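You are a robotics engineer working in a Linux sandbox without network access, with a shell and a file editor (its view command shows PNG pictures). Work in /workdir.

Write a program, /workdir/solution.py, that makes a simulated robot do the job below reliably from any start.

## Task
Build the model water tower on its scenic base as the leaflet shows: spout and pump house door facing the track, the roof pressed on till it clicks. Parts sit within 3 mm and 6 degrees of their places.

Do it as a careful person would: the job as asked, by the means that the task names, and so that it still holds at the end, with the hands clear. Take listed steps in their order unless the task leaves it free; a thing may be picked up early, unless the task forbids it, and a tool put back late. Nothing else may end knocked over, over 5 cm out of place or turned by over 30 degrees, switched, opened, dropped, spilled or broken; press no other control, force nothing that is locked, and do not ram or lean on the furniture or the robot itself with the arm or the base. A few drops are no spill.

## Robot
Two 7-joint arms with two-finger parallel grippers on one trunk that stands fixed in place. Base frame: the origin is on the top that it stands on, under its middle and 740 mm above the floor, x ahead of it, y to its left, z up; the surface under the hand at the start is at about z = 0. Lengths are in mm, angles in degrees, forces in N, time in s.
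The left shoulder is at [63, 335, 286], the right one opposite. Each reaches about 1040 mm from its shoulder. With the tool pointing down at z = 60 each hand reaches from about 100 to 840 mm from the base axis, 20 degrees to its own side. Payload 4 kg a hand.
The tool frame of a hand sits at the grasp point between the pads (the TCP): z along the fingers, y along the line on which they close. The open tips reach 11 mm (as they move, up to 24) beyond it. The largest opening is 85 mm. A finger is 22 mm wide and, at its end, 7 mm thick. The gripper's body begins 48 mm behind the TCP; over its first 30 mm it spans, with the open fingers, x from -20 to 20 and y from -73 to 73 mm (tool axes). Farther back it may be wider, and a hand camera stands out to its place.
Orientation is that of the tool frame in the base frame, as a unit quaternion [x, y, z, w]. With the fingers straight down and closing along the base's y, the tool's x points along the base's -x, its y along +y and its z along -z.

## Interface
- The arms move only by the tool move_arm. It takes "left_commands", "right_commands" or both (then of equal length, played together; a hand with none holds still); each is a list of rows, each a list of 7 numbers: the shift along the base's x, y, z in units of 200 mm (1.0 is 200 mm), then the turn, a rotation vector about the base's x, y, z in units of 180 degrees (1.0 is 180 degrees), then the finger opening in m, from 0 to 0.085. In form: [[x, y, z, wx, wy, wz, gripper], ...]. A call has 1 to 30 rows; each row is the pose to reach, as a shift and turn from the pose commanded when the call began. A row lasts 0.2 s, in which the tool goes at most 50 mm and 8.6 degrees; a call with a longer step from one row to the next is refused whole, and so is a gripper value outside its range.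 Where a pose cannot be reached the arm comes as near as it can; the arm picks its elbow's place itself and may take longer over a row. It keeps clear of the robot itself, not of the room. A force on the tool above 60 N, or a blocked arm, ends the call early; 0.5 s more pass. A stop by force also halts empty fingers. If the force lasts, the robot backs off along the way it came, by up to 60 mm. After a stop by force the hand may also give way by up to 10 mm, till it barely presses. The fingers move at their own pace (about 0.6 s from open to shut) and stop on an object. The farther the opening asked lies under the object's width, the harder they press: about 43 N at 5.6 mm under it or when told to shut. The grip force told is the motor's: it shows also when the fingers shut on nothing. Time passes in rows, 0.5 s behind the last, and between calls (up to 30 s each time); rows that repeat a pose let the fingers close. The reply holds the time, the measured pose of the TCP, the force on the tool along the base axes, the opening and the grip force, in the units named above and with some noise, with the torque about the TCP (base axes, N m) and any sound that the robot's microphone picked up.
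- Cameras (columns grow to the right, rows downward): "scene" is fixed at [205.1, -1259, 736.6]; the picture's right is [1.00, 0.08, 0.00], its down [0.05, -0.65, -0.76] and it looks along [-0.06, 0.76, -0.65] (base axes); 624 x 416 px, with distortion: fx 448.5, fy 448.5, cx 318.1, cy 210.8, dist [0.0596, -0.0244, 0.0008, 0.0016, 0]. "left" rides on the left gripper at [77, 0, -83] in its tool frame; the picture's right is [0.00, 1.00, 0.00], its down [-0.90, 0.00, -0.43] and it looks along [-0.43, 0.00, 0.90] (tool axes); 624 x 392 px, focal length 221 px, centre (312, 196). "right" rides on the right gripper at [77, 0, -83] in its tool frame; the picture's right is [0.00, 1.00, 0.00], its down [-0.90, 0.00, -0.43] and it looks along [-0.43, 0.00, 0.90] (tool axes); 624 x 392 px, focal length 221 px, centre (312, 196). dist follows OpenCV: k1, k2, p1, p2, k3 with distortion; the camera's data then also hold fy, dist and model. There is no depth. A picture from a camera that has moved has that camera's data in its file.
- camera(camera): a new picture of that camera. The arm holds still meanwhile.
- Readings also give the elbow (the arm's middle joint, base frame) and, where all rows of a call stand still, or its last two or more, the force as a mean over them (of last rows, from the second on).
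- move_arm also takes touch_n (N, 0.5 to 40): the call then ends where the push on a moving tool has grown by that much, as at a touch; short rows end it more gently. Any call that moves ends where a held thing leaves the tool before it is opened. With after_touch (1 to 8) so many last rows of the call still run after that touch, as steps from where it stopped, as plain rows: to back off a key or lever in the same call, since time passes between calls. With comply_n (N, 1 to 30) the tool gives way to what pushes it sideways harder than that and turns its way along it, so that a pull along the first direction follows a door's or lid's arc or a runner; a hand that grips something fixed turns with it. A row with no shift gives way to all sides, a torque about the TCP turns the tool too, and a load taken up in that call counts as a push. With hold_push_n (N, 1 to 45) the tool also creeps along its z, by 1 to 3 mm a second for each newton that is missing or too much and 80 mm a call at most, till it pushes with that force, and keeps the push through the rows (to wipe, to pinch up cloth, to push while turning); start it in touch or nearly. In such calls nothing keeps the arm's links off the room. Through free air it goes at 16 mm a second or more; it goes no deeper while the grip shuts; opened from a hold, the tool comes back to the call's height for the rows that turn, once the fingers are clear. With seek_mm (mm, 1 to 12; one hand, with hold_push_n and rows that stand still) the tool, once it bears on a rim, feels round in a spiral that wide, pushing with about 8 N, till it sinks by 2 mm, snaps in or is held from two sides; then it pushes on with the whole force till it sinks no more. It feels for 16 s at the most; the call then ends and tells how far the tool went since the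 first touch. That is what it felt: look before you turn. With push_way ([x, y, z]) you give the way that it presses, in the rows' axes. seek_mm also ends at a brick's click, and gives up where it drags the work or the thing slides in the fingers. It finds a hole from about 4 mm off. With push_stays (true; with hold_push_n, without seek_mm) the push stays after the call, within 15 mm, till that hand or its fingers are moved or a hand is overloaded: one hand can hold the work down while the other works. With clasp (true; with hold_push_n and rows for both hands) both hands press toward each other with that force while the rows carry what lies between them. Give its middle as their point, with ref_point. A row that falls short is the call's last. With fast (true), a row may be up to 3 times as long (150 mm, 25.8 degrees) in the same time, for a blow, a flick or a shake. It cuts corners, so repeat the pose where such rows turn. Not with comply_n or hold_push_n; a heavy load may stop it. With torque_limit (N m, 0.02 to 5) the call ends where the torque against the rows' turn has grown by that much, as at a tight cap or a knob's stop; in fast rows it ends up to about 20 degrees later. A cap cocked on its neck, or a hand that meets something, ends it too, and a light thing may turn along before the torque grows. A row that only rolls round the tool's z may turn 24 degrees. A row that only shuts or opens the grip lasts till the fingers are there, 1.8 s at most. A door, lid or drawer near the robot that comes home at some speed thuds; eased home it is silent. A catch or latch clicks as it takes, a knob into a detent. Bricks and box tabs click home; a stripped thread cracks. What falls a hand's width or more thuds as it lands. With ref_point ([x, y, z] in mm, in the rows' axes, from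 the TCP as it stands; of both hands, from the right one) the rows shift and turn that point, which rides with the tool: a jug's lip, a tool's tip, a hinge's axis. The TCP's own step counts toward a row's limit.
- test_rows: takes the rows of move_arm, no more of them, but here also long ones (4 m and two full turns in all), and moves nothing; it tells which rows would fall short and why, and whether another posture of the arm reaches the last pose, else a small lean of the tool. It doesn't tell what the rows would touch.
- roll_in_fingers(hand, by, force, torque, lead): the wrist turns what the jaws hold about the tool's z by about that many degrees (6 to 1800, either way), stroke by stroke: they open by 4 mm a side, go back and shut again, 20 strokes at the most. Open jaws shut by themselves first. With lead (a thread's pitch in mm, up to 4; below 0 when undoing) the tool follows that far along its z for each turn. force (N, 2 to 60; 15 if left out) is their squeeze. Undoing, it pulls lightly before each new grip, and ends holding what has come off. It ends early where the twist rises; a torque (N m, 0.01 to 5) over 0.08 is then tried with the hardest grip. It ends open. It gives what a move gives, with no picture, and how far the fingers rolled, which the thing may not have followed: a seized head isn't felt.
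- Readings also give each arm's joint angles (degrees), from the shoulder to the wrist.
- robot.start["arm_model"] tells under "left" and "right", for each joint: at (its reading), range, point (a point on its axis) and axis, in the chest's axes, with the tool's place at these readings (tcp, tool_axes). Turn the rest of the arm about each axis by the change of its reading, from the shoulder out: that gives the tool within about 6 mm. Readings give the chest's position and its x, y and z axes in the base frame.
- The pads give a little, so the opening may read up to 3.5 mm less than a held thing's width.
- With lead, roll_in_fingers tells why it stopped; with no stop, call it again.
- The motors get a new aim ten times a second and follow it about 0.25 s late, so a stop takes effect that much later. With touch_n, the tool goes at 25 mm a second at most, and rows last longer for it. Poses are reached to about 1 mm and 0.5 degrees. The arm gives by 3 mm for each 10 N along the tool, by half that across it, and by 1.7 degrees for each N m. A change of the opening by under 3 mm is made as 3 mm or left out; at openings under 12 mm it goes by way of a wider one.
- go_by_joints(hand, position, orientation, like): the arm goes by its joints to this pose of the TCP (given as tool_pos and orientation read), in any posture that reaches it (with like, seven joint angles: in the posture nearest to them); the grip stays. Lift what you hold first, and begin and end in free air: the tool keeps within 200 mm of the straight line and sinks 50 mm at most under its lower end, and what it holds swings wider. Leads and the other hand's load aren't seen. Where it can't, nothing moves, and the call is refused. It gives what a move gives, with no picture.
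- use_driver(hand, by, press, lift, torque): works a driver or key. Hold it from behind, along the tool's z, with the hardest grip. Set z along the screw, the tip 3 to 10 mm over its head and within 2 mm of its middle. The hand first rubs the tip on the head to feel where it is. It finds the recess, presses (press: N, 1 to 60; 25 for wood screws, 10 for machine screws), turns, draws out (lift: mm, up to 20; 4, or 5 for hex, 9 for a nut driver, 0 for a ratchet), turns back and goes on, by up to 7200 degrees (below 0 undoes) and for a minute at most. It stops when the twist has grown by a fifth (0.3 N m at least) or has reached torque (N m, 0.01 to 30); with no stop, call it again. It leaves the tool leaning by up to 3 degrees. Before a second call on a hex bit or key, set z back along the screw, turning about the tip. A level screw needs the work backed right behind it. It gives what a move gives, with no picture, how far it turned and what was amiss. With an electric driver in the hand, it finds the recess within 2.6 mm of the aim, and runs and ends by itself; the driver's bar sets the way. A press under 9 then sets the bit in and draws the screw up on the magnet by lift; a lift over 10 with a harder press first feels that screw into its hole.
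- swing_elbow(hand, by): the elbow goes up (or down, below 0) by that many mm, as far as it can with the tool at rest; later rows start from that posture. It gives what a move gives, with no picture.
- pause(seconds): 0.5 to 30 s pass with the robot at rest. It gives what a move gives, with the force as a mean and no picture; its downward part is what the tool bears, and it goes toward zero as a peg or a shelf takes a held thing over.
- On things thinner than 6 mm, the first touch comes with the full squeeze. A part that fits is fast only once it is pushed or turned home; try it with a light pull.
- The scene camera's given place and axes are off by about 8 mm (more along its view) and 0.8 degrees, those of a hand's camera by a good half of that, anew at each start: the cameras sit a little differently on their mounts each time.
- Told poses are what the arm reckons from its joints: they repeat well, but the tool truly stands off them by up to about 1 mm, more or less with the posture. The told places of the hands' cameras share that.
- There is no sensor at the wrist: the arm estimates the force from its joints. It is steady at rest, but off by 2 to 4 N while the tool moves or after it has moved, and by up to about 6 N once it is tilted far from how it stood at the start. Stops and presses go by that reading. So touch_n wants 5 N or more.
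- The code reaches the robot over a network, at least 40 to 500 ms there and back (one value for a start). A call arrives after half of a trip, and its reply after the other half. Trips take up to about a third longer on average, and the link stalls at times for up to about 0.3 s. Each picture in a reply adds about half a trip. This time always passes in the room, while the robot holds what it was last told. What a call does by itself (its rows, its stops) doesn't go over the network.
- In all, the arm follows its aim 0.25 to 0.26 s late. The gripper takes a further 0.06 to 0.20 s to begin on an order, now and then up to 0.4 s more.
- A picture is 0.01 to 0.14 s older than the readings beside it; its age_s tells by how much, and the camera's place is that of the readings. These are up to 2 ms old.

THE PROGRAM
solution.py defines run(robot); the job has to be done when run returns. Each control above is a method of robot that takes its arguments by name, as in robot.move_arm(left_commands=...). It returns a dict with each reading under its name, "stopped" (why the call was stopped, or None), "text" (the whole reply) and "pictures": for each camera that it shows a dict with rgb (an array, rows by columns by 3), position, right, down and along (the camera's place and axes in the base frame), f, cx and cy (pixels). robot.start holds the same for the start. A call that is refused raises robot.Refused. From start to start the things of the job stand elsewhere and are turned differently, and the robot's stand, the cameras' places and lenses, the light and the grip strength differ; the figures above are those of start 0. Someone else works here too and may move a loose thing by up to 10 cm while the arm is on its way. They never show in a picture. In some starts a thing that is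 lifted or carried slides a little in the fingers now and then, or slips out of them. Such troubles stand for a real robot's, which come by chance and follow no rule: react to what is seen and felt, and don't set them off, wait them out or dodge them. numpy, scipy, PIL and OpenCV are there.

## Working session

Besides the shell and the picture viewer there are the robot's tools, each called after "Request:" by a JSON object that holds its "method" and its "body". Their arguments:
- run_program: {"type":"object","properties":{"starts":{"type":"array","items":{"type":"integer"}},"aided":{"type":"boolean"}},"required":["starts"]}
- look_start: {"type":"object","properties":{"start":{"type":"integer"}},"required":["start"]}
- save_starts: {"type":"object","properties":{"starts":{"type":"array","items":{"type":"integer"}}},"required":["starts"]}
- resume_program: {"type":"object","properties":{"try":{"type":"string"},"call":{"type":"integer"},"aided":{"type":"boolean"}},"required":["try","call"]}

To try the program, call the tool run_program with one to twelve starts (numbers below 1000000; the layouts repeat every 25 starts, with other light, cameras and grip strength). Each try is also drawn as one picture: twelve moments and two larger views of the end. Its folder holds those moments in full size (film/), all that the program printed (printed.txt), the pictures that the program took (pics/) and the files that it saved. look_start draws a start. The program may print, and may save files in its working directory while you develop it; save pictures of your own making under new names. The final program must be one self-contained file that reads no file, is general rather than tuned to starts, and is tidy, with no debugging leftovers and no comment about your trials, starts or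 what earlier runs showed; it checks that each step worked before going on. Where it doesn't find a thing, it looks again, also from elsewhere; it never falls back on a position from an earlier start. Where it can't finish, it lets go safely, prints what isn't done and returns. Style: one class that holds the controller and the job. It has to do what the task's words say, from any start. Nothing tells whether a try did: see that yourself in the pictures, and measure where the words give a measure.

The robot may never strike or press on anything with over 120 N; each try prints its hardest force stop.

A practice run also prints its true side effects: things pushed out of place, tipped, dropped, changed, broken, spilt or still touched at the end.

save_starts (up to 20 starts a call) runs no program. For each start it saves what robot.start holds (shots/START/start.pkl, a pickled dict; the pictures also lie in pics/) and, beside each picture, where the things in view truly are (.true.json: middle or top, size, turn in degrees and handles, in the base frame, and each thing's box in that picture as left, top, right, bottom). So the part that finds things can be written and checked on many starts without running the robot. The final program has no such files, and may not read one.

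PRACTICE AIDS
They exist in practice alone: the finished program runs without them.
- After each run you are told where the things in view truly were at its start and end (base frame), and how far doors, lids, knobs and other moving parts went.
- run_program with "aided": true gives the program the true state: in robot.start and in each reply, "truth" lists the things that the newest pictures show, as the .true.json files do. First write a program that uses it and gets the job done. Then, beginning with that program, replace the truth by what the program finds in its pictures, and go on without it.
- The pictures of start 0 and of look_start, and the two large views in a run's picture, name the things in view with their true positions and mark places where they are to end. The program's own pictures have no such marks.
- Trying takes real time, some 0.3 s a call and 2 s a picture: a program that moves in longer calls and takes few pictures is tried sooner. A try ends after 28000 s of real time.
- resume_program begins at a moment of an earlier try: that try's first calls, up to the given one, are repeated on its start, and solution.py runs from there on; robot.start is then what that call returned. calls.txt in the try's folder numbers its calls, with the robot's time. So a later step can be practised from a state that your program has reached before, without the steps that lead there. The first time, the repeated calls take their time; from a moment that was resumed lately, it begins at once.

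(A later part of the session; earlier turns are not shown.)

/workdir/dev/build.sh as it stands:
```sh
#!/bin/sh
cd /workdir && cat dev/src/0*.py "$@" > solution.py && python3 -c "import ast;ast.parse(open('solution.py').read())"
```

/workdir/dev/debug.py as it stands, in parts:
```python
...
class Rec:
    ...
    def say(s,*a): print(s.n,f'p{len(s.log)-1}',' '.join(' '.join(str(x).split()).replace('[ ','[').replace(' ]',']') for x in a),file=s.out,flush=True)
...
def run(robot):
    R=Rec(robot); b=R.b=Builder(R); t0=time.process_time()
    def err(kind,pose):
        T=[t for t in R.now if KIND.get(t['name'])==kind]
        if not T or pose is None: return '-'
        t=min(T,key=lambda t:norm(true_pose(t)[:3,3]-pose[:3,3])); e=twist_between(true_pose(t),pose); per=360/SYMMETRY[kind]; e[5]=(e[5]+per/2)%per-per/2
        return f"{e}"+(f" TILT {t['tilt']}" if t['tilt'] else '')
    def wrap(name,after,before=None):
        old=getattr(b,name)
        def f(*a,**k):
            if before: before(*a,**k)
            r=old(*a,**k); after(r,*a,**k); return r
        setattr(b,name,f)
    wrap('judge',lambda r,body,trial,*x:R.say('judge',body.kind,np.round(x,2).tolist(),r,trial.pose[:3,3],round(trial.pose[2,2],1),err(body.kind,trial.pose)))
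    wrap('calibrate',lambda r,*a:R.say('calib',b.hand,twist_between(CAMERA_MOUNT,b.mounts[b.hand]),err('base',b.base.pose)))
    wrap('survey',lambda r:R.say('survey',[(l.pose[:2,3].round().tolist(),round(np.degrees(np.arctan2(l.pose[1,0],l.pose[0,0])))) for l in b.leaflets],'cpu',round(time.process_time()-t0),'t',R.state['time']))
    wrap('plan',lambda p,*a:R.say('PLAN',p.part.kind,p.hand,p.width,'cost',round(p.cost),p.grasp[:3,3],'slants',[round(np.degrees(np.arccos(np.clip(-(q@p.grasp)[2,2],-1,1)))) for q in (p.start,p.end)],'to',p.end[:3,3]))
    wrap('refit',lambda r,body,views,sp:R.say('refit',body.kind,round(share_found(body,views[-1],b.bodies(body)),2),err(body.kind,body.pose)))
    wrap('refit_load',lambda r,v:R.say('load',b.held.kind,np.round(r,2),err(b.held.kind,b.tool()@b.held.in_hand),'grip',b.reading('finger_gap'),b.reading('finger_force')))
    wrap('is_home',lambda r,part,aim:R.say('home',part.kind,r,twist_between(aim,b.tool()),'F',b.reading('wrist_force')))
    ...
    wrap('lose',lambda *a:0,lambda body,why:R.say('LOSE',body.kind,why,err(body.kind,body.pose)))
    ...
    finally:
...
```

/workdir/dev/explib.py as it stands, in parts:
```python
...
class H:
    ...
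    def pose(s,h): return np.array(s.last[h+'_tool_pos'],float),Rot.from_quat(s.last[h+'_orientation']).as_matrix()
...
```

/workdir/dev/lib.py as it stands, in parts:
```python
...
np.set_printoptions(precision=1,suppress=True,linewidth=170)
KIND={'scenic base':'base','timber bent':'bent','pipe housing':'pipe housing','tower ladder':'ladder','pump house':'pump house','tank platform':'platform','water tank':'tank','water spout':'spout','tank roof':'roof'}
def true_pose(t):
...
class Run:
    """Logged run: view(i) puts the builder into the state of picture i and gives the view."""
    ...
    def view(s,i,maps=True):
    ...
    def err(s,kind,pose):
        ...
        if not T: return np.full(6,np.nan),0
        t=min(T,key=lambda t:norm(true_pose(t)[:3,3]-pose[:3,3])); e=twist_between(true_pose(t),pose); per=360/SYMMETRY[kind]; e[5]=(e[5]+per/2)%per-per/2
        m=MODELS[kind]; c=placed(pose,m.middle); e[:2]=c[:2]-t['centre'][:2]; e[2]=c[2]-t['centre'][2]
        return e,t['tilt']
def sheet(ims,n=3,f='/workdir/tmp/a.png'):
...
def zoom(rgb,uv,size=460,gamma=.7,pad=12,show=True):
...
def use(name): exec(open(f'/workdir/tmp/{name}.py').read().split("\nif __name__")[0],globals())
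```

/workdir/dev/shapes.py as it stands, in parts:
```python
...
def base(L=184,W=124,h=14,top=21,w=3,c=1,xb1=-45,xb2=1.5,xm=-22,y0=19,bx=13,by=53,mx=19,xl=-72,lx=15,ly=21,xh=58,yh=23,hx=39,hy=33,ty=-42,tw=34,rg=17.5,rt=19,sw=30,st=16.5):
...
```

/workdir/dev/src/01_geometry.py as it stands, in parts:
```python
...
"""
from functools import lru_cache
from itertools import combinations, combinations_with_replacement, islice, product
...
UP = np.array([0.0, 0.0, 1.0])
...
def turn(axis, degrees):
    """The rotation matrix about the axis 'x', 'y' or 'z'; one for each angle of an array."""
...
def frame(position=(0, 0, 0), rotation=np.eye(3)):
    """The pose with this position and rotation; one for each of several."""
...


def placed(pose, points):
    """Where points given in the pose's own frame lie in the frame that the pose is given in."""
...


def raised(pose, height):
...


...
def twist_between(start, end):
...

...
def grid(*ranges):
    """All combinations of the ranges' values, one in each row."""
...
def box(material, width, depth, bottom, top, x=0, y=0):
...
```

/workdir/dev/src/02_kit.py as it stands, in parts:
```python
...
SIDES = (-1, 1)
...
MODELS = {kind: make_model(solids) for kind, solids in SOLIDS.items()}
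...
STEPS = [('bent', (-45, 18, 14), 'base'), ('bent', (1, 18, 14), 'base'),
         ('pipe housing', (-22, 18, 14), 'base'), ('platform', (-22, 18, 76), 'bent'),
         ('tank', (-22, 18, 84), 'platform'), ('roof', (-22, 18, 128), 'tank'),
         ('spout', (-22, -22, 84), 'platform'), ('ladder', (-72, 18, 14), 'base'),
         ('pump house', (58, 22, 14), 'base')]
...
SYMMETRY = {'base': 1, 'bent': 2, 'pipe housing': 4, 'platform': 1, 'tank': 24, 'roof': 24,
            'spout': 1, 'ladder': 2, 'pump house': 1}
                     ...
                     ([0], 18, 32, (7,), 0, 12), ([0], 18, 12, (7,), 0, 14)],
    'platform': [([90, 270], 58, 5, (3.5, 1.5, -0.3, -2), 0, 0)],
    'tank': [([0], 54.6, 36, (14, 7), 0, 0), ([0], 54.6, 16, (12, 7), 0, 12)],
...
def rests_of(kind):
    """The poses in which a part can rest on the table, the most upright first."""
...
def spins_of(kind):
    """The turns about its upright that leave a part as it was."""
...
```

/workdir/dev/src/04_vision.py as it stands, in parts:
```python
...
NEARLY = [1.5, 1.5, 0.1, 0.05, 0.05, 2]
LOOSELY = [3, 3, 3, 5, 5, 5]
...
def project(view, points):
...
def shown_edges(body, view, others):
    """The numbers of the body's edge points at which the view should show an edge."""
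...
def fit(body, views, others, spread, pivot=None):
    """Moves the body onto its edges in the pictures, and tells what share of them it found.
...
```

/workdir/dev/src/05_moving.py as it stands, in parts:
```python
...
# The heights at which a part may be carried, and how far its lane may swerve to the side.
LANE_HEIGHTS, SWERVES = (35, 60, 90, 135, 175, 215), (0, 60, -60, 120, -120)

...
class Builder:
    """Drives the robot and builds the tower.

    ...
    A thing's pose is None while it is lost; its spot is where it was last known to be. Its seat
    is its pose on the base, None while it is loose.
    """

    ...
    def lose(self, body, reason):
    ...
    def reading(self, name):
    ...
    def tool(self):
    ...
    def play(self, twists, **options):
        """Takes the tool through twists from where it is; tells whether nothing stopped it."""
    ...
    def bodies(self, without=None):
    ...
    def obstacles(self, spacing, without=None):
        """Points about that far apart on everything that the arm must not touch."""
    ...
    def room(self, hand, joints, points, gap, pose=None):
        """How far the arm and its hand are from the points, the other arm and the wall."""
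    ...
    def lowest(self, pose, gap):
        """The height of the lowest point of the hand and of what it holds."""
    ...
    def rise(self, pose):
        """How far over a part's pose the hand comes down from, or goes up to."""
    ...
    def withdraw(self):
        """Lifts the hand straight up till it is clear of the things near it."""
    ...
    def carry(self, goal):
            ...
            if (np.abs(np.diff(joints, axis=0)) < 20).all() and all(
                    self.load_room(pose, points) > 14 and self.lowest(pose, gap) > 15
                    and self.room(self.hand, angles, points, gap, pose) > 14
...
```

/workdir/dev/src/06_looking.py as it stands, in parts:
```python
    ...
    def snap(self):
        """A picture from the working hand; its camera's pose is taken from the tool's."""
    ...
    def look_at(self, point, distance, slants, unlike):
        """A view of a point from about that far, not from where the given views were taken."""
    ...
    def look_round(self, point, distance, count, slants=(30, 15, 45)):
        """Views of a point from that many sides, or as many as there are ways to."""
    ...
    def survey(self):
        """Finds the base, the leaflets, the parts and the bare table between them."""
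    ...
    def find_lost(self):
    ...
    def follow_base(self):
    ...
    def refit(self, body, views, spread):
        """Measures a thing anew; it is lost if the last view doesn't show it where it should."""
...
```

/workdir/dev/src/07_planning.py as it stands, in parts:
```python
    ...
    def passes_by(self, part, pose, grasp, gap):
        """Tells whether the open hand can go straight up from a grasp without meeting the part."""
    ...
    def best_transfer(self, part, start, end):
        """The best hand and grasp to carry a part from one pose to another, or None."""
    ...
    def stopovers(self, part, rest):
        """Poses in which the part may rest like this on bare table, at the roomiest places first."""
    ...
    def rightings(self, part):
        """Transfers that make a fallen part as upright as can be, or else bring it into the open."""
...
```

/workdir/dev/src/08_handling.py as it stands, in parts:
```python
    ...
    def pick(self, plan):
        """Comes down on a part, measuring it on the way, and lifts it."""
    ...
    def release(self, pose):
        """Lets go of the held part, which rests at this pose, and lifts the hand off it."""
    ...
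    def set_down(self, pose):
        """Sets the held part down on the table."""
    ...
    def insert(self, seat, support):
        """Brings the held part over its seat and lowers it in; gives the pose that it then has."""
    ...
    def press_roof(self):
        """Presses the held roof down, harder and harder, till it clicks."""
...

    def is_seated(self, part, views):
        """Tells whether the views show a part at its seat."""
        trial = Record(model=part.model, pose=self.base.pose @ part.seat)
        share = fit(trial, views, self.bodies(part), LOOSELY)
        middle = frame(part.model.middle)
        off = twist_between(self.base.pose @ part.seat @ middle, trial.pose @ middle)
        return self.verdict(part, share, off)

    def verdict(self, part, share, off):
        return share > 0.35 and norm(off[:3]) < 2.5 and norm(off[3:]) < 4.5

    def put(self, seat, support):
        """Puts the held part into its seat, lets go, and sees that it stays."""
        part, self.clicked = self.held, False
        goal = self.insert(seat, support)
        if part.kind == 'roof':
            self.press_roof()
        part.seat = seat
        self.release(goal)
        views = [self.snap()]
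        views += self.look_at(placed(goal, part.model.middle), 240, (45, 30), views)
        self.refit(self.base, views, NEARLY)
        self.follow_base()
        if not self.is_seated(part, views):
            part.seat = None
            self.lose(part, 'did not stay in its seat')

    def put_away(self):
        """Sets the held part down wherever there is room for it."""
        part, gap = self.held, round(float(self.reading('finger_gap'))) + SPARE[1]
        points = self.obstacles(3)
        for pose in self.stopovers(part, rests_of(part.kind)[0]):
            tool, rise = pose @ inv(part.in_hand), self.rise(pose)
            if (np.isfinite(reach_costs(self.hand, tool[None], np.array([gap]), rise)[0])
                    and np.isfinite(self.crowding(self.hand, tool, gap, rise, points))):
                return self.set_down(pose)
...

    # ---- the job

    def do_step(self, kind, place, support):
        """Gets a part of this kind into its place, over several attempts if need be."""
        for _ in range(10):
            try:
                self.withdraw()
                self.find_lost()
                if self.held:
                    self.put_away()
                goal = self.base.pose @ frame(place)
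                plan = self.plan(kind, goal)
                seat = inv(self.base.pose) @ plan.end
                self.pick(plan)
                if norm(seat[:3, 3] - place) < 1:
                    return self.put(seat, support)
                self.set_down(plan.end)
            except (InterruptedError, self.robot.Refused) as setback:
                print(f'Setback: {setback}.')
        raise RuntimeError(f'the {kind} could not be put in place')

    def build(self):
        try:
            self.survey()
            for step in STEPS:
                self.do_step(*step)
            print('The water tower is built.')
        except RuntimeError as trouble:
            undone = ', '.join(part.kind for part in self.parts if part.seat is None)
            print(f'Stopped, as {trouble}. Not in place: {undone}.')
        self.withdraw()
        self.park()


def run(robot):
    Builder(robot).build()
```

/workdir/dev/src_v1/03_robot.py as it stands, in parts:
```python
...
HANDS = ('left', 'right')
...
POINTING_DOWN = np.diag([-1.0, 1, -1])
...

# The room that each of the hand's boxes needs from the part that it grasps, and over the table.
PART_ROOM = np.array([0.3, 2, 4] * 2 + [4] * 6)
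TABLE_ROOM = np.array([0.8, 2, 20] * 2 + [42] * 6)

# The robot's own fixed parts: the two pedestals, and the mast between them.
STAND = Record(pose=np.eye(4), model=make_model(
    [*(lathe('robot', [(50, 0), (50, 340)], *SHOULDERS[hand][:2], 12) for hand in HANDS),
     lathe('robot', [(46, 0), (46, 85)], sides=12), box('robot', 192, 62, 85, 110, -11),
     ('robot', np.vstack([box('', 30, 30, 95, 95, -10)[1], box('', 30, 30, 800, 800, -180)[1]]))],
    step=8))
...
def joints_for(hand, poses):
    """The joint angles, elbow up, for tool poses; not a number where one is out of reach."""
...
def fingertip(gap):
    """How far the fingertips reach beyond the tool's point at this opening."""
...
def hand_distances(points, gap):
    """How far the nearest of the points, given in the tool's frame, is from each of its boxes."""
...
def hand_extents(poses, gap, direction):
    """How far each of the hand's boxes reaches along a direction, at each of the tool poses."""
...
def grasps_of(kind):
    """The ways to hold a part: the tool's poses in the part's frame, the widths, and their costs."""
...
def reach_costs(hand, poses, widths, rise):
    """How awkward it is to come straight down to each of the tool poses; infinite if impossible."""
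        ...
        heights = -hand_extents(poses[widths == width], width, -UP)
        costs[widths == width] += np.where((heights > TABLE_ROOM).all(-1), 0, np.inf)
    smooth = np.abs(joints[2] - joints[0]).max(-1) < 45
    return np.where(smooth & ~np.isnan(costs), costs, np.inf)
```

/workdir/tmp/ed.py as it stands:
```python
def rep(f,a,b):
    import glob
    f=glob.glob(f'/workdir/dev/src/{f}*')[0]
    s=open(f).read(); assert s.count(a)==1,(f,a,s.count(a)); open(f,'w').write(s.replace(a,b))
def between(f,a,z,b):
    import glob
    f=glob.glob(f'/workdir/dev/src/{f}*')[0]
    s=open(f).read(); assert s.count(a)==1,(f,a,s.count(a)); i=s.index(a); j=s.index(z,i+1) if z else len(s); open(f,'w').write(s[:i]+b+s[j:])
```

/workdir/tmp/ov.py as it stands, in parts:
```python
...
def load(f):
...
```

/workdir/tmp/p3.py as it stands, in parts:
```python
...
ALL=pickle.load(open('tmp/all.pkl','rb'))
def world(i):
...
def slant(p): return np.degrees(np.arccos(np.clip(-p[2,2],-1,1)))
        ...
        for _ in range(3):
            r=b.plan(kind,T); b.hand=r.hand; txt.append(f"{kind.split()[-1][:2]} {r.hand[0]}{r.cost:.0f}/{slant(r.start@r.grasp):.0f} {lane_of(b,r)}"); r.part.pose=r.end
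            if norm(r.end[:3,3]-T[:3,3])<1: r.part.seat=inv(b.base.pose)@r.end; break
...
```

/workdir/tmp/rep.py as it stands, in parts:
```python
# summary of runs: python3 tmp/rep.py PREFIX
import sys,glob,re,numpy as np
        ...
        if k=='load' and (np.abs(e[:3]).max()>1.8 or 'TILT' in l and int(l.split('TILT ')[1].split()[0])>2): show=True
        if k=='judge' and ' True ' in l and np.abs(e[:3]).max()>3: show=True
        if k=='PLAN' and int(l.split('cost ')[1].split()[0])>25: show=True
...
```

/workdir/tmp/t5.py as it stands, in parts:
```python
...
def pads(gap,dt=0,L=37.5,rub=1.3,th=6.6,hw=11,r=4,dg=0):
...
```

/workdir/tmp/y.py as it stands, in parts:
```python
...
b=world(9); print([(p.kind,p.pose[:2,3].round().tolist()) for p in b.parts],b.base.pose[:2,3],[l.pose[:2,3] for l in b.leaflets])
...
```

View /workdir/runs/020_start9/pics/000_scene.png

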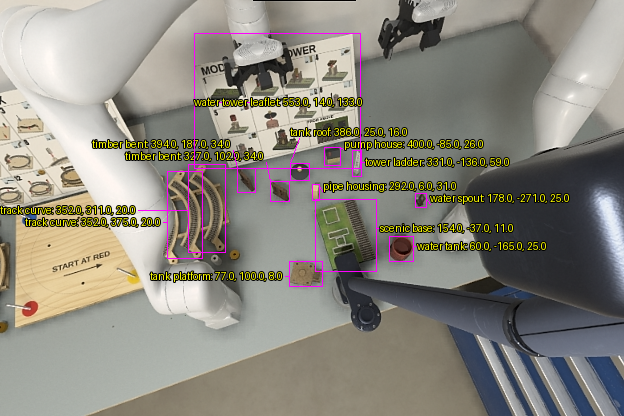

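```bash
cd /workdir && export OMP_NUM_THREADS=1 OPENBLAS_NUM_THREADS=1 && cat >> tmp/y.py <<'E'
G,W,H=grasps_of('platform'); pts=b.obstacles(3,p); print(np.degrees(np.arctan2(T[1,0],T[0,0])))
for hand in HANDS:
    c=reach_costs(hand,T@G,W,b.rise(T))
    for g in np.flatnonzero(np.isfinite(c))[::5]:
        t=T@G[g]; print(hand,G[g][:3,2].round(1),G[g][2,3].round(),round(c[g]),[round(float(b.room(hand,joints_for(hand,raised(t,h)),pts,65,raised(t,h))),1) for h in (0,25,60)])
E
python3 tmp/y.py | tail -n +6 | cut -c1-100; python3 -c "
import pickle
A=pickle.load(open('tmp/all.pkl','rb'))
from collections import Counter
for i in sorted(A): print(i,dict(Counter(t['name'] for t in A[i] if not any(w in t['name'] for w in ('bent','base','housing','ladder','house','tank','spout','water tower')))),end='; ')
print(); print([ (t['name'],t['centre'],t.get('size')) for t in A[9][10:]])"
```

```text
-2.0
left [ 0.   0.8 -0.6] 15.0 6 [-40.7, -40.7, -40.7]
left [ 0.   0.8 -0.6] 23.0 6 [-37.3, -37.3, -37.3]
left [ 0.   0.6 -0.8] 20.0 4 [-10.6, -10.6, -10.6]
left [ 0.   0.6 -0.8] 22.0 4 [-3.5, -3.5, -3.5]
left [ 0.   0.5 -0.9] 16.0 3 [0.7, 0.7, 22.2]
left [ 0.   0.3 -0.9] 22.0 2 [0.7, 0.8, 28.5]
left [ 0.   0.3 -0.9] 17.0 2 [0.7, 0.7, 23.9]
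left [ 0.   0.2 -1. ] 26.0 1 [0.7, 3.4, 30.0]
left [ 0.  0. -1.] 21.0 0 [0.9, 0.9, 30.0]
left [ 0.  0. -1.] 23.0 0 [1.2, 1.9, 30.0]
left [-0.  -0.2 -1. ] 25.0 2 [1.0, 2.7, 30.0]
left [-0.  -0.2 -1. ] 19.0 3 [0.3, 1.1, 27.2]
left [-0.  -0.2 -1. ] 21.0 3 [1.2, 1.5, 28.6]
left [ 0.  0. -1.] 21.0 2 [1.1, 1.1, 29.8]
right [ 0.   0.2 -1. ] 21.0 5 [0.7, 0.8, 28.3]
right [ 0.   0.2 -1. ] 24.0 4 [1.0, 1.7, 30.0]
right [-0.  -0.9 -0.5] 15.0 9 [-26.1, -26.1, -26.1]
right [-0.  -0.8 -0.6] 17.0 6 [-3.1, -3.1, -3.1]
right [-0.  -0.8 -0.6] 10.0 6 [-5.0, -5.0, -5.0]
right [-0.  -0.6 -0.8] 22.0 4 [-3.0, 1.6, 27.3]
right [-0.  -0.5 -0.9] 19.0 3 [-3.0, 1.3, 25.5]
right [-0.  -0.5 -0.9] 25.0 3 [-1.6, 1.7, 30.0]
right [-0.  -0.3 -0.9] 24.0 2 [1.2, 1.7, 30.0]
right [-0.  -0.3 -0.9] 22.0 2 [-0.4, 1.3, 28.7]
right [-0.  -0.2 -1. ] 21.0 1 [1.2, 1.5, 28.6]
right [ 0.  0. -1.] 23.0 0 [0.9, 2.0, 30.0]
right [ 0.  0. -1.] 21.0 0 [1.1, 1.1, 29.8]
right [ 0.   0.2 -1. ] 26.0 3 [0.7, 3.4, 30.0]
0 {'helix leaflet': 1, 'track curve': 3, 'white spacer': 4, 'thumb nut': 1}; 1 {'thumb nut': 1, 'white spacer': 4, 'track curve': 3}; 2 {'track curve': 3, 'helix leaflet': 1, 'thumb nut': 1, 'white spacer': 3}; 3 {'track curve': 3, 'white spacer': 4, 'thumb nut': 1}; 4 {'thumb nut': 1, 'white spacer': 4, 'track curve': 3}; 6 {'track curve': 3, 'thumb nut': 1, 'white spacer': 3}; 7 {'thumb nut': 1, 'white spacer': 4, 'track curve': 3}; 8 {'track curve': 3, 'white spacer': 4, 'thumb nut': 1}; 9 {'track curve': 3, 'thumb nut': 1, 'white spacer': 4}; 10 {'thumb nut': 1, 'white spacer': 4, 'track curve': 3}; 11 {'helix leaflet': 1, 'track curve': 3, 'thumb nut': 1, 'white spacer': 4}; 12 {'helix leaflet': 1, 'track curve': 3, 'thumb nut': 1, 'white spacer': 4}; 13 {'track curve': 3, 'thumb nut': 1, 'white spacer': 4};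 14 {'track curve': 2, 'thumb nut': 1, 'white spacer': 3}; 15 {'thumb nut': 1, 'white spacer': 4, 'track curve': 1}; 16 {'helix leaflet': 1, 'track curve': 3}; 17 {'helix leaflet': 1, 'track curve': 3, 'white spacer': 1}; 18 {'track curve': 3, 'white spacer': 2}; 19 {'thumb nut': 1, 'white spacer': 3, 'track curve': 2}; 20 {'thumb nut': 1, 'white spacer': 2}; 21 {'white spacer': 3, 'thumb nut': 1, 'track curve': 1}; 22 {'track curve': 1}; 23 {'thumb nut': 1, 'white spacer': 2, 'track curve': 2}; 24 {'track curve': 3, 'helix leaflet': 1}; 30 {'thumb nut': 1, 'white spacer': 2, 'track curve': 2}; 
[('water tower leaflet', [553.0, 14.0, 133.0], [420.0, 193.0, 265.0]), ('track curve', [352.0, 311.0, 20.0], [80.0, 283.0, 20.0]), ('track curve', [352.0, 375.0, 20.0], [80.0, 283.0, 20.0]), ('thumb nut', [189.0, 272.0, 7.0], [26.0, 26.0, 14.0]), ('white spacer', [187.0, 321.0, 19.0], [20.0, 20.0, 38.0]), ('white spacer', [187.0, 369.0, 19.0], [20.0, 20.0, 38.0]), ('track curve', [352.0, 439.0, 20.0], [80.0, 283.0, 20.0]), ('white spacer', [187.0, 417.0, 19.0], [20.0, 20.0, 38.0]), ('white spacer', [187.0, 465.0, 19.0], [20.0, 20.0, 38.0])]
```

```bash
cd /workdir && export OMP_NUM_THREADS=1 OPENBLAS_NUM_THREADS=1 && ls runs/010_start9 runs/004_start9 | head -20; cat > tmp/y.py <<'E'
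exec(open('dev/lib.py').read())
ims=[]
for run in ('017_start2','017_start3','017_start6','019_start13','019_start8'):
  r=Run(run); best=[]
  for i,e in enumerate(r.L[:40]):
    if e['cam']=='scene': continue
    v=r.view(i,False); p=np.array([[70.,0,100]]); uv=project(v,p)[0]; d=norm(p-v.pose[:3,3])
    if 60<uv[0]<560 and 60<uv[1]<250 and ((p-v.pose[:3,3])@v.pose[:3,2])[0]>0: best.append((d,i))
  for d,i in sorted(best)[:2]:
    v=r.view(i,False); b=STAND; pts=b.model.edges[shown_edges(b,v,[])]; pts=pts[(pts[:,0]>10)&(np.abs(pts[:,1])<60)&(pts[:,2]<120)]
    if len(pts)>5: ims.append(zoom(v.rgb,project(v,pts),size=380,pad=40,gamma=.5)); print(run,i,round(d))
sheet(ims[:8],4)
E
python3 tmp/y.py
```

```text
runs/004_start9:
calls.txt
film
film.png
log.pkl
pics
printed.txt
solution.py

runs/010_start9:
calls.txt
film
film.png
log.pkl
pics
printed.txt
solution.py
017_start2 32 249
017_start2 6 742
017_start6 15 132
017_start6 10 158
019_start8 5 694
```

View /workdir/tmp/a.png

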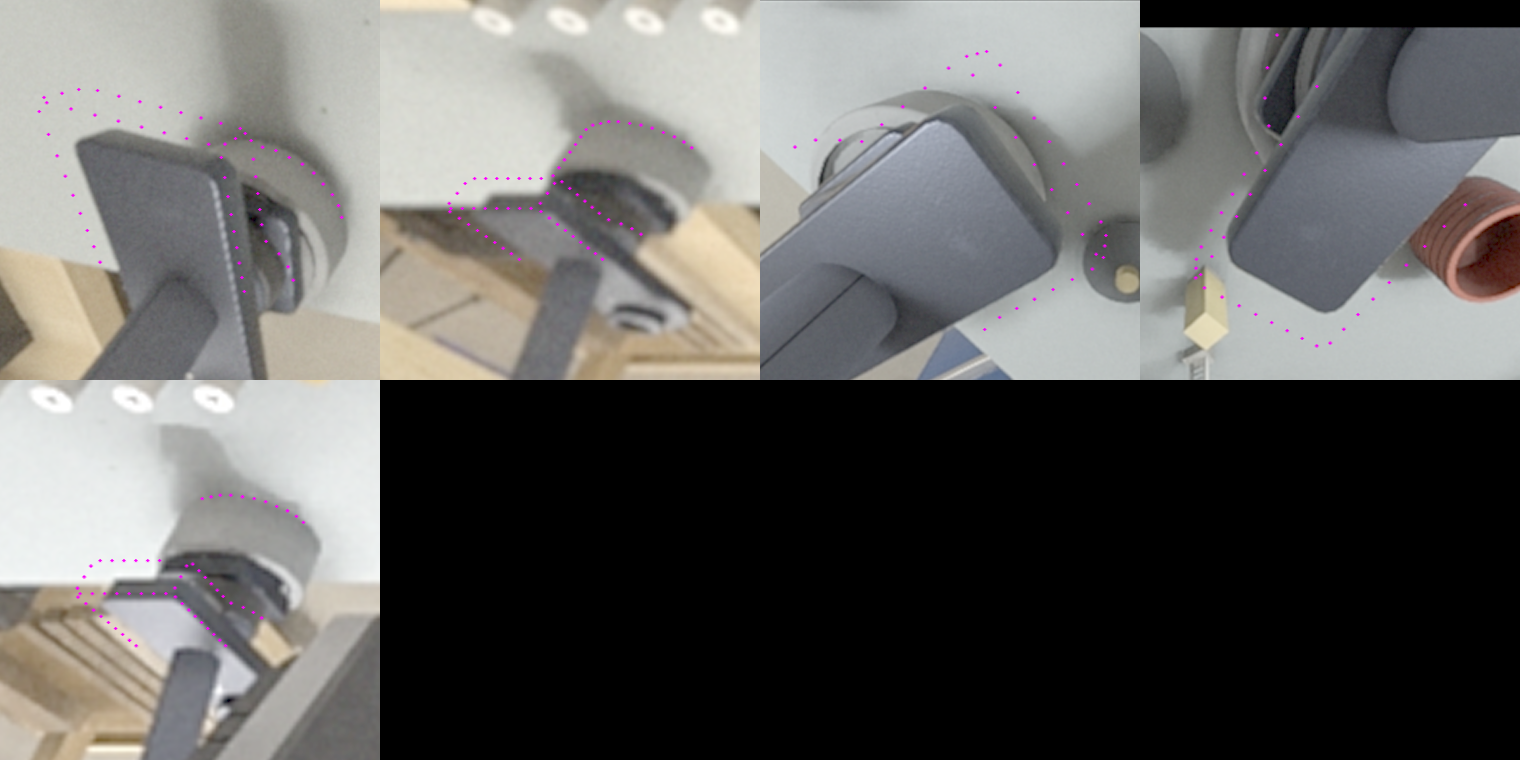

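```bash
cd /workdir && export OMP_NUM_THREADS=1 OPENBLAS_NUM_THREADS=1 && cat > tmp/e.py <<'E'
exec(open('tmp/ed.py').read())
rep('03',"box('robot', 192, 62, 85, 110, -11)","box('robot', 182, 58, 85, 110, -11)")
rep('02',"'platform': [([90, 270], 58, 5, (3.5, 1.5, -0.3, -2), 0, 0)],","'platform': [([90, 270], 58, 5, (3.5, 1.5, -0.3, -2), 0, 0),\n                 (range(0, 360, 45), 20, 12, (3.2,), 0, 35)],")
rep('05',"(35, 60, 90, 135, 175, 215)","(50, 70, 95, 135, 175, 215)")
rep('05',"self.lowest(pose, gap) > 15","self.lowest(pose, gap) > 40")
rep('05',"""    is its pose on the base, None while it is loose.""","""    is its pose on the base, None while it is loose.""")
between('08','    def is_seated(','    def put_away(','''    def is_seated(self, part, views):
        """Tells whether the views show a part at its seat."""
        trial = Record(model=part.model, pose=self.base.pose @ part.seat)
        share = fit(trial, views, self.bodies(part), LOOSELY)
        middle = frame(part.model.middle)
        off = twist_between(self.base.pose @ part.seat @ middle, trial.pose @ middle)
        return self.verdict(part, share, off)

    def verdict(self, part, share, off):
        return share > 0.35 and norm(off[:3]) < 2.5 and norm(off[3:]) < 4.5

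    def inspect(self, parts, views):
        """Checks that parts are in their seats, with more views for one that doesn't seem to be."""
        self.refit(self.base, views, NEARLY)
        self.follow_base()
        for part in parts:
            middle = placed(part.pose, part.model.middle)
            if not (self.is_seated(part, views)
                    or self.is_seated(part, self.look_round(middle, 230, 4, (50, 40, 30)))):
                part.seat = None
                self.lose(part, 'is not in its seat')

    def put(self, seat, support):
        """Puts the held part into its seat, lets go, and sees that it stays."""
        part, self.clicked = self.held, False
        goal = self.insert(seat, support)
        if part.kind == 'roof':
            self.press_roof()
        part.seat = seat
        self.release(goal)
        views = [self.snap()]
        views += self.look_at(placed(goal, part.model.middle), 240, (45, 30), views)
        self.inspect([part], views)

''')
between('08','    # ---- the job',None,'''    # ---- the job

    def steps_left(self):
        taken = [part.seat[:3, 3] for part in self.parts if part.seat is not None]
        return [step for step in STEPS if all(norm(seat - step[1]) > 1 for seat in taken)]

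    def do_step(self, kind, place, support):
        """Puts a part of this kind into its place, or else down where it can be grasped better."""
        plan = self.plan(kind, self.base.pose @ frame(place))
        seat, fallen = inv(self.base.pose) @ plan.end, plan.start[2, 2] < 0.9
        self.pick(plan)
        if norm(seat[:3, 3] - place) < 1:
            self.put(seat, support)
        else:
            self.set_down(plan.end)
            if fallen:
                self.lose(plan.part, 'had fallen and has been set down anew')

    def inspect_tower(self):
        """Looks all round the model, and checks every part that has been put in."""
        seated = [part for part in self.parts if part.seat is not None]
        if seated:
            self.inspect(seated, self.look_round(placed(self.base.pose, 50 * UP), 260, 4, (50, 40, 30)))

    def work(self):
        """Does step after step, and after each setback finds out how things stand."""
        setbacks, upset = Counter(), False
        while True:
            steps = self.steps_left()
            try:
                self.withdraw()
                self.find_lost()
                if self.held:
                    self.put_away()
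                if upset or not steps:
                    self.inspect_tower()
                if not steps:
                    return
                upset = False
                self.do_step(*steps[0])
            except (InterruptedError, self.robot.Refused) as setback:
                print(f'Setback: {setback}.')
                setbacks[len(steps)], upset = setbacks[len(steps)] + 1, True
                if setbacks[len(steps)] > 11:
                    raise RuntimeError('there were too many setbacks') from setback

    def stand_down(self):
        """Sets down what the hand still holds, and takes the arm out of the way."""
        for action in (self.withdraw, self.put_away, self.withdraw, self.park):
            with suppress(InterruptedError, self.robot.Refused):
                if self.held or action != self.put_away:
                    action()

    def build(self):
        try:
            self.survey()
            self.work()
            print('The water tower is built.')
        except (RuntimeError, InterruptedError, self.robot.Refused) as trouble:
            undone = ', '.join(step[0] for step in self.steps_left())
            print(f'Stopped, as {trouble}. Not in place: {undone}.')
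        self.stand_down()


def run(robot):
    Builder(robot).build()
''')
rep('01',"from functools import","from collections import Counter\nfrom contextlib import suppress\nfrom functools import")
s=open('dev/debug.py').read()
s=s.replace("""    wrap('judge',lambda r,body,trial,*x:R.say('judge',body.kind,np.round(x,2).tolist(),r,trial.pose[:3,3],round(trial.pose[2,2],1),err(body.kind,trial.pose)))
""","""    def spy(name):
        old=globals()[name]
        def f(kind,spot,*a):
            r=old(kind,spot,*a); R.say(name,kind,round(r[0],2),placed(r[1],MODELS[kind].middle),'up',r[1][2,:3],err(kind,r[1])); return r
        globals()[name]=f
    spy('fit_upright'); spy('fit_lying')
    wrap('carry',lambda r,goal:R.say('carried',(b.tool()@b.held.in_hand)[2,3].round(),'joints',b.reading('joint angles').round(),'vs',joints_for(b.hand,b.tool()).round()))
""")
s=s.replace("""e[5]=(e[5]+per/2)%per-per/2
        return f"{e}\"""","""e[5]=(e[5]+per/2)%per-per/2
        if t['tilt']>5: e=np.r_[placed(pose,MODELS[kind].middle)-t['centre'],np.degrees(np.arccos(np.clip(pose[2,2],-1,1)))-t['tilt']]
        return f"{e}\"""")
open('dev/debug.py','w').write(s)
s=open('tmp/rep.py').read()
s=s.replace("if k=='judge' and ' True ' in l and np.abs(e[:3]).max()>3: show=True","if k=='fit_lying' or k=='fit_upright' and (np.abs(e[:3]).max()>3 or float(l.split(' [')[0].split()[-1])<.22): show=True")
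open('tmp/rep.py','w').write(s)
E
python3 tmp/e.py; cat > tmp/p4.py <<'E'
exec(open('dev/lib.py').read()); use('p3')
rng=np.random.default_rng(int(sys.argv[1]))
for kind in ['bent','pipe housing','platform','tank','roof','spout','ladder','pump house']:
  txt=[]; t=time.time()
  for rest in rests_of(kind)[1:]:
    res=[]
    for i in rng.choice(list(ALL),3):
        b=world(i); k=[s[0] for s in STEPS].index(kind)
        for kk,place,_ in STEPS[:k]:
            c=[p for p in b.parts if p.kind==kk and p.seat is None]
            if c: c[0].pose=b.base.pose@frame(place); c[0].seat=frame(place)
        c=[p for p in b.parts if p.kind==kind]
        if not c: continue
        p=c[0]; p.pose=frame(p.pose[:3,3],turn('z',rng.uniform(0,360)))@rest; n=''
        for _ in range(3):
            R=b.rightings(p)
            if not R: n+='X'; break
            r=min(R,key=lambda r:r.cost); p.pose=r.end; n+=f'{r.cost:.0f}'
            if p.pose[2,2]>.99: break
            n+='>'
        res.append(n)
    txt.append(f"{rest[2,:3].round(1).tolist()}".replace(' ','').replace('.0,',',').replace('.0]',']')+' '+' '.join(res))
  print(kind,' | '.join(txt),round(time.time()-t),flush=True)
E
(python3 tmp/p3.py "[9,11,13,15,17,19,21,23,30]" > tmp/o0.txt 2>&1 & timeout 560 python3 tmp/p4.py 0 > tmp/o1.txt 2>&1; wait); cat tmp/o0.txt tmp/o1.txt | cut -c1-420 | sed 's/ 50:/ :/g'
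```

```text
9 be r2/0 :58|be r0/0 :59|ho r3/0 :95|pl r5/0 :121|ta r6/20 :129|ro r1/0 :173|sp l23/20 HIGH:HIGH|la l9/0 :175|ho l2/10 :58 12
11 be r6/20 :59|be r10/40 70:95|ho r19/40 :135|pl r39/0 :121|ta r1/10 :129|ro r2/0 :173|sp r4/0 :175|la r2/0 :175|ho r3/10 :58 14
13 be l7/10 :59|be l4/20 :59|ho l11/20 :94|pl l11/10 :121|ta l2/10 :129|ro l3/10 :173|sp l8/10 :175|la l8/20 :215|ho l10/40 :175 9
15 be l7/30 70:70|be l7/10 :59|ho l19/40 :134|pl l7/10 :120|ta l5/20 :129|ro l3/10 :173|sp l3/0 :175|la l24/30 :95|ho l6/20 :59 8
17 be r3/10 :59|be r2/10 :59|ho r6/10 :135|pl l15/0 :50|pl r15/20 :121|ta r1/0 :129|ro r1/0 :173|sp r6/10 :175|la r3/0 :95|ho r4/10 :58 8
Traceback (most recent call last):
  File "/workdir/tmp/p3.py", line 23, in <module>
    r=b.plan(kind,T); b.hand=r.hand; txt.append(f"{kind.split()[-1][:2]} {r.hand[0]}{r.cost:.0f}/{slant(r.start@r.grasp):.0f} {lane_of(b,r)}"); r.part.pose=r.end
  File "<string>", line 1439, in plan
RuntimeError: there is no way to grasp the pump house and bring it to its place
bent [-1,0,-0] 9>8>8> 15>10>10> 15>9>9> | [-0,-1,0] 18 17 24 | [-0,0,-1] 34>8>8> 40>12>11> 17>15>15> 58
pipe housing [-0,-1,0] 14 24 1>1>1> | [-0,0,-1] 33>2>17 37>20 42>17 24
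platform [-1,0,0] X X X | [-0,-1,0] 0>0>0> 1>1>0> 1>1>1> | [1,0,0] X X X | [0,1,0] 3>1>1> 54 2>21 | [-0,0,-1] 3>23>15 17>14 0>11>55 64
tank [-0.8,-0.6,0] 4>17 17 24 | [-0,-0,-1] 24>0>11 29>17 23>21 33
roof [-0.7,-0.2,-0.7] 17>17>17> 16>16>16> 17>17>17> 32
```

```bash
cd /workdir && export OMP_NUM_THREADS=1 OPENBLAS_NUM_THREADS=1 && cat > tmp/y.py <<'E'
exec(open('dev/lib.py').read()); use('p3')
for kind in ('bent','roof','spout','ladder','pump house','pipe housing','tank'):
  G,W,H=grasps_of(kind); print(kind,len(G))
  def ok(rest):
    P=rest@G; return np.array([(-hand_extents(p,w,-UP)>TABLE_ROOM).all() for p,w in zip(P,W)])
  up=ok(np.eye(4))
  for rest in rests_of(kind)[1:]:
    o=ok(rest); both=np.flatnonzero(o&up); b=Builder(Record(start={})); p=Record(model=MODELS[kind])
    good=[g for g in both if b.passes_by(p,rest,G[g],round(W[g])+13) and b.passes_by(p,np.eye(4),G[g],round(W[g])+7)]
    print('  ',rest[2,:3].round(1),o.sum(),len(both),len(good),sorted({(int(W[g]),int(round(slant(rest@G[g]),-1)),int(round(slant(G[g])))) for g in good})[:9])
E
python3 tmp/y.py | cut -c1-200
```

```text
bent 766
   [-1.  0. -0.] 35 0 0 []
   [-0. -1.  0.] 64 20 20 [(8, 40, 50), (8, 50, 40)]
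   [-0.  0. -1.] 73 0 0 []
roof 321
   [-0.7 -0.2 -0.7] 38 0 0 []
spout 1656
   [0.  1.  0.3] 306 55 55 [(20, 10, 60), (20, 20, 50), (20, 30, 40), (20, 40, 30), (20, 50, 20)]
   [0.5 0.9 0.2] 46 0 0 []
   [-0.5  0.9  0.2] 46 0 0 []
   [-1.  0.  0.] 68 0 0 []
   [1. 0. 0.] 64 0 0 []
   [ 0.9  0.4 -0. ] 30 0 0 []
   [0.8 0.5 0. ] 0 0 0 []
   [-0.9  0.5 -0. ] 2 0 0 []
   [-0.9  0.4 -0. ] 34 0 0 []
   [-0.  -1.  -0.1] 81 0 0 []
   [ 0.  0. -1.] 390 0 0 []
ladder 842
   [-1.  0. -0.] 33 0 0 []
   [-0. -1. -0.] 50 4 4 [(3, 30, 60), (3, 40, 50)]
pump house 1892
   [-1.   0.   0.1] 301 17 17 [(36, 30, 60), (36, 40, 50), (36, 50, 40)]
   [-0.  -1.   0.1] 241 10 10 [(42, 30, 60), (42, 40, 50), (42, 50, 40)]
   [1.  0.  0.1] 303 17 17 [(36, 30, 60), (36, 40, 50), (36, 50, 40)]
   [0.  1.  0.1] 239 10 10 [(42, 30, 60), (42, 40, 50), (42, 50, 40)]
   [ 0.3 -0.5 -0.8] 203 0 0 []
   [ 0.   0.6 -0.8] 158 0 0 []
pipe housing 724
   [-0. -1.  0.] 0 0 0 []
   [-0.  0. -1.] 82 0 0 []
tank 343
   [-0.8 -0.6  0. ] 4 0 0 []
   [-0. -0. -1.] 62 0 0 []
```

```bash
cd /workdir && export OMP_NUM_THREADS=1 OPENBLAS_NUM_THREADS=1 && cat > tmp/e.py <<'E'
exec(open('tmp/ed.py').read())
rep('03','''# The room that each of the hand's boxes needs from the part that it grasps, and over the table.
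PART_ROOM = np.array([0.3, 2, 4] * 2 + [4] * 6)
TABLE_ROOM = np.array([0.8, 2, 20] * 2 + [42] * 6)
''','''# The room that each of the hand's boxes needs from the part that it grasps and over the table, and
# the height at which it also clears whatever else may lie about.
PART_ROOM = np.array([0.3, 2, 4] * 2 + [4] * 6)
TABLE_ROOM = np.array([0.8, 2, 5] * 2 + [9] * 6)
CLUTTER_ROOM = np.array([0, 0, 20] * 2 + [42] * 6)
''')
rep('03','''        costs[widths == width] += np.where((heights > TABLE_ROOM).all(-1), 0, np.inf)
''','''        low = np.maximum(CLUTTER_ROOM - heights, 0).max(-1)
        costs[widths == width] += np.where((heights > TABLE_ROOM).all(-1), 3 * np.sqrt(low), np.inf)
''')
s=open('tmp/y.py').read()
s=s.replace("o=ok(rest);","if SYMMETRY[kind]==24 and rest[2,2]>-.99: rest=max(rest@spins_of(kind),key=lambda r:(ok(r)&up).sum())\n    else: rest=max(rest@spins_of(kind)[:4],key=lambda r:(ok(r)&up).sum())\n    o=ok(rest);")
open('tmp/y.py','w').write(s)
E
python3 tmp/e.py; python3 tmp/y.py | cut -c1-200
```

```text
bent 766
   [-1.  0. -0.] 44 7 7 [(49, 40, 50), (49, 50, 40), (49, 60, 30), (52, 30, 60), (52, 40, 50), (52, 50, 40), (52, 60, 30)]
   [ 0. -1.  0.] 86 58 58 [(8, 20, 70), (8, 30, 60), (8, 40, 50), (8, 50, 40), (8, 60, 30), (8, 70, 20)]
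   [-0.  0. -1.] 105 0 0 []
roof 321
   [-0.7 -0.2 -0.7] 47 0 0 []
spout 1656
   [0.  1.  0.3] 389 135 135 [(20, 0, 70), (20, 10, 60), (20, 10, 80), (20, 20, 50), (20, 30, 40), (20, 40, 30), (20, 50, 20), (20, 60, 10)]
   [0.5 0.9 0.2] 145 43 43 [(20, 30, 60), (20, 30, 70), (20, 30, 80), (20, 40, 50), (20, 50, 40), (20, 60, 20), (20, 60, 30)]
   [-0.5  0.9  0.2] 145 43 43 [(20, 30, 60), (20, 30, 70), (20, 30, 80), (20, 40, 50), (20, 50, 40), (20, 60, 20), (20, 60, 30)]
   [-1.  0.  0.] 85 0 0 []
   [1. 0. 0.] 82 0 0 []
   [ 0.9  0.4 -0. ] 51 0 0 []
   [0.8 0.5 0. ] 19 0 0 []
   [-0.9  0.5 -0. ] 24 0 0 []
   [-0.9  0.4 -0. ] 55 0 0 []
   [ 0.  -1.  -0.1] 101 4 4 [(20, 40, 60), (20, 50, 50), (20, 60, 40)]
   [ 0.  0. -1.] 518 0 0 []
ladder 842
   [-1.  0. -0.] 45 3 3 [(15, 40, 50), (15, 50, 40), (15, 60, 30)]
   [ 0. -1. -0.] 63 15 15 [(3, 0, 90), (3, 10, 80), (3, 20, 70), (3, 30, 60), (3, 40, 50), (3, 50, 40), (3, 60, 30)]
pump house 1892
   [-1.   0.   0.1] 366 93 93 [(36, 20, 70), (36, 30, 60), (36, 40, 50), (36, 50, 40), (36, 60, 30), (36, 70, 20)]
   [ 0.  -1.   0.1] 300 68 68 [(42, 20, 70), (42, 30, 60), (42, 40, 50), (42, 50, 40), (42, 60, 30), (42, 70, 20)]
   [1.  0.  0.1] 368 93 93 [(36, 20, 70), (36, 30, 60), (36, 40, 50), (36, 50, 40), (36, 60, 30), (36, 70, 20)]
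   [0.  1.  0.1] 297 68 68 [(42, 20, 70), (42, 30, 60), (42, 40, 50), (42, 50, 40), (42, 60, 30), (42, 70, 20)]
   [ 0.3 -0.5 -0.8] 346 0 0 []
   [ 0.   0.6 -0.8] 322 0 0 []
pipe housing 724
   [1. 0. 0.] 128 29 29 [(18, 0, 90), (18, 10, 80), (18, 20, 70), (18, 30, 60), (18, 40, 50)]
   [-0.  0. -1.] 115 0 0 []
tank 343
   [1.  0.1 0. ] 131 29 29 [(54, 20, 70), (54, 30, 60), (54, 40, 50), (54, 50, 40)]
   [-0. -0. -1.] 87 0 0 []
```

```bash
cd /workdir && export OMP_NUM_THREADS=1 OPENBLAS_NUM_THREADS=1 && cat > tmp/e.py <<'E'
exec(open('tmp/ed.py').read())
between('02',"# Where the pads may bear","# A leaflet leans",'''
def hold(headings, width, height, reaches, play=0, handicap=0, shifts=(0,)):
    """A spot where the pads may bear, with the hand at these headings and the part this wide.

    The spot is at a height, and shifted along the pads. The fingertips reach so far past it, best
    first, and the pads may lie aside of it by the play.
    """
    return Record(headings=headings, width=width, spots=grid(shifts, [0], [height]),
                  reaches=reaches, play=play, handicap=handicap)


# The holds with high handicaps are for parts that have fallen.
HOLDS = {
    'bent': [hold([0], 52, 59, (12, 6), 6), hold([90], 8, 59, (12, 8), 12, 4),
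             hold([0], 49, 32, (5,), 0, 12), hold([0], 52, 6, (5,), 0, 14, (-2, 2))],
    'pipe housing': [hold([0], 18, 52, (10,), 6), hold([0], 18, 57, (8, 5), 6, 1),
                     hold([0], 18, 32, (7,), 0, 12), hold([0], 18, 12, (7,), 0, 14)],
    'platform': [hold([90, 270], 58, 5, (3.5, 1.5, -0.3, -2)),
                 hold(range(0, 360, 45), 20, 12, (3.2,), 0, 35)],
    'tank': [hold([0], 54.6, 36, (14, 7)), hold([0], 54.6, 16, (12, 7), 0, 12)],
    'roof': [hold([0], 13.2, 23, (5, 3, 1.5), 6)],
    'spout': [hold([90, 270], 20, 42, (12, 7), 6), hold([90, 270], 20, 25, (7,), 0, 12),
              hold([90, 270], 20, 6, (5,), 0, 12, (-3, 3)), hold([0, 180], 14, 7, (5,), 0, 12, (-6, 6)),
              hold([0, 180], 4, 46, (), 0, 12, (-8.5, 8.5))],
    'ladder': [hold([0], 15.1, 106, (14, 7), 6), hold([90], 3.6, 106, (14, 7), 0, 3),
               hold([0], 15.1, 50, (5,), 0, 14), hold([0], 20, 8, (5,), 0, 12, (-2, 2)),
               hold([90], 14, 8, (5,), 0, 12, (-4, 4))],
    'pump house': [hold([0, 180], 36, 34, (10, 6), 12), hold([90, 270], 42, 37, (10, 6), 6),
                   hold([0, 180], 32, 14, (7,), 0, 14), hold([90, 270], 38, 14, (7,), 0, 14)],
}

''')
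between('03',"    for headings, width, height, reaches","    return [np.array(column)",'''    for way in HOLDS[kind]:
        touches = [(reach, aside, rank + abs(aside) / 6) for rank, reach in enumerate(way.reaches)
                   for aside in range(-way.play, way.play + 1, 6)]
        touches += [(reach, (11 - reach) * side, 10 - reach) for reach in (2, 4) for side in SIDES]
        for heading, spot, tilt, (reach, aside, cost) in product(way.headings, way.spots,
                                                                 range(-180, 180, 10), touches):
            pose = (frame(rotation=turn('z', heading)) @ frame(spot, turn('y', tilt) @ POINTING_DOWN)
                    @ frame((-aside, 0, reach - fingertip(way.width))))
            if (hand_distances(placed(inv(pose), cloud), way.width + 2) > PART_ROOM).all():
                grasps.append((pose, way.width, way.handicap + cost))
''')
E
python3 tmp/e.py; sed -i "s/for kind in ('bent'.*/for kind in ('spout','ladder','bent'):/" tmp/y.py; python3 tmp/y.py | cut -c1-170; cat > tmp/y2.py <<'E'
exec(open('dev/lib.py').read()); use('p3')
b=world(19); print([(p.kind,p.pose[:2,3].round().tolist()) for p in b.parts],b.base.pose[:2,3],[l.pose[:2,3] for l in b.leaflets])
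for kind,place,rim in STEPS[:8]:
    c=[p for p in b.parts if p.kind==kind and p.seat is None]
    if c: c[0].pose=b.base.pose@frame(place); c[0].seat=frame(place)
p=[p for p in b.parts if p.kind=='pump house'][0]; T=b.base.pose@frame(STEPS[8][1])
f=lambda r:r and (r.hand,round(r.cost),r.grasp[:3,3],round(slant(r.start@r.grasp)))
print(f(b.best_transfer(p,p.pose,p.pose)),f(b.best_transfer(p,T,T)),f(b.best_transfer(p,p.pose,T)))
print(len(list(b.stopovers(p,np.eye(4)))),f(b.plan('pump house',T)))
E
python3 tmp/y2.py
```

```text
spout 2178
   [0.  1.  0.3] 412 136 136 [(20, 0, 70), (20, 10, 60), (20, 10, 80), (20, 20, 50), (20, 30, 40), (20, 40, 30), (20, 50, 20), (20, 60, 10)]
   [0.5 0.9 0.2] 175 43 43 [(20, 30, 60), (20, 30, 70), (20, 30, 80), (20, 40, 50), (20, 50, 40), (20, 60, 20), (20, 60, 30)]
   [-0.5  0.9  0.2] 175 43 43 [(20, 30, 60), (20, 30, 70), (20, 30, 80), (20, 40, 50), (20, 50, 40), (20, 60, 20), (20, 60, 30)]
   [-1.  0.  0.] 182 29 29 [(4, 10, 80), (4, 20, 70), (4, 30, 60), (4, 40, 50), (4, 50, 40), (4, 60, 30), (4, 70, 20)]
   [1. 0. 0.] 180 29 29 [(4, 10, 80), (4, 20, 70), (4, 30, 60), (4, 40, 50), (4, 50, 40), (4, 60, 30), (4, 70, 20)]
   [ 0.9  0.4 -0. ] 149 20 20 [(4, 30, 70), (4, 30, 80), (4, 40, 60), (4, 50, 50), (4, 60, 40), (4, 70, 30)]
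   [0.8 0.5 0. ] 133 24 24 [(4, 30, 80), (4, 40, 60), (4, 40, 70), (4, 50, 50), (4, 60, 30), (4, 60, 40)]
   [-0.9  0.5 -0. ] 138 25 25 [(4, 30, 80), (4, 40, 60), (4, 40, 70), (4, 50, 50), (4, 60, 30), (4, 60, 40)]
   [-0.9  0.4 -0. ] 149 20 20 [(4, 30, 70), (4, 30, 80), (4, 40, 60), (4, 50, 50), (4, 60, 40), (4, 70, 30)]
   [ 0.  -1.  -0.1] 130 4 4 [(20, 40, 60), (20, 50, 50), (20, 60, 40)]
   [ 0.  0. -1.] 679 0 0 []
ladder 1149
   [-1.  0. -0.] 63 3 3 [(15, 40, 50), (15, 50, 40), (15, 60, 30)]
   [-0.  1. -0.] 94 16 16 [(3, 0, 90), (3, 10, 80), (3, 10, 100), (3, 20, 70), (3, 30, 60), (3, 40, 50), (14, 30, 60)]
bent 915
   [-1.  0. -0.] 67 7 7 [(49, 40, 50), (49, 50, 40), (49, 60, 30), (52, 30, 60), (52, 40, 50), (52, 50, 40), (52, 60, 30)]
   [ 0. -1.  0.] 86 58 58 [(8, 20, 70), (8, 30, 60), (8, 40, 50), (8, 50, 40), (8, 60, 30), (8, 70, 20)]
   [-0.  0. -1.] 184 0 0 []
[('bent', [399.0, 503.0]), ('bent', [488.0, 407.0]), ('pipe housing', [478.0, 498.0]), ('ladder', [140.0, 256.0]), ('pump house', [227.0, 452.0]), ('platform', [226.0, 571.0]), ('spout', [280.0, 515.0]), ('roof', [120.0, 112.0])] [316. 333.] [array([436.1, 219.6])]
('left', 3, array([-0. , -4.4, 49. ]), 20) ('left', 19, array([ 2.7, -0. , 51.9]), 50) None
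40 ('left', 30, array([-0. , -4.4, 49. ]), 20)
```

```bash
cd /workdir && sh dev/build.sh dev/debug.py
```

```text
(no output)
```

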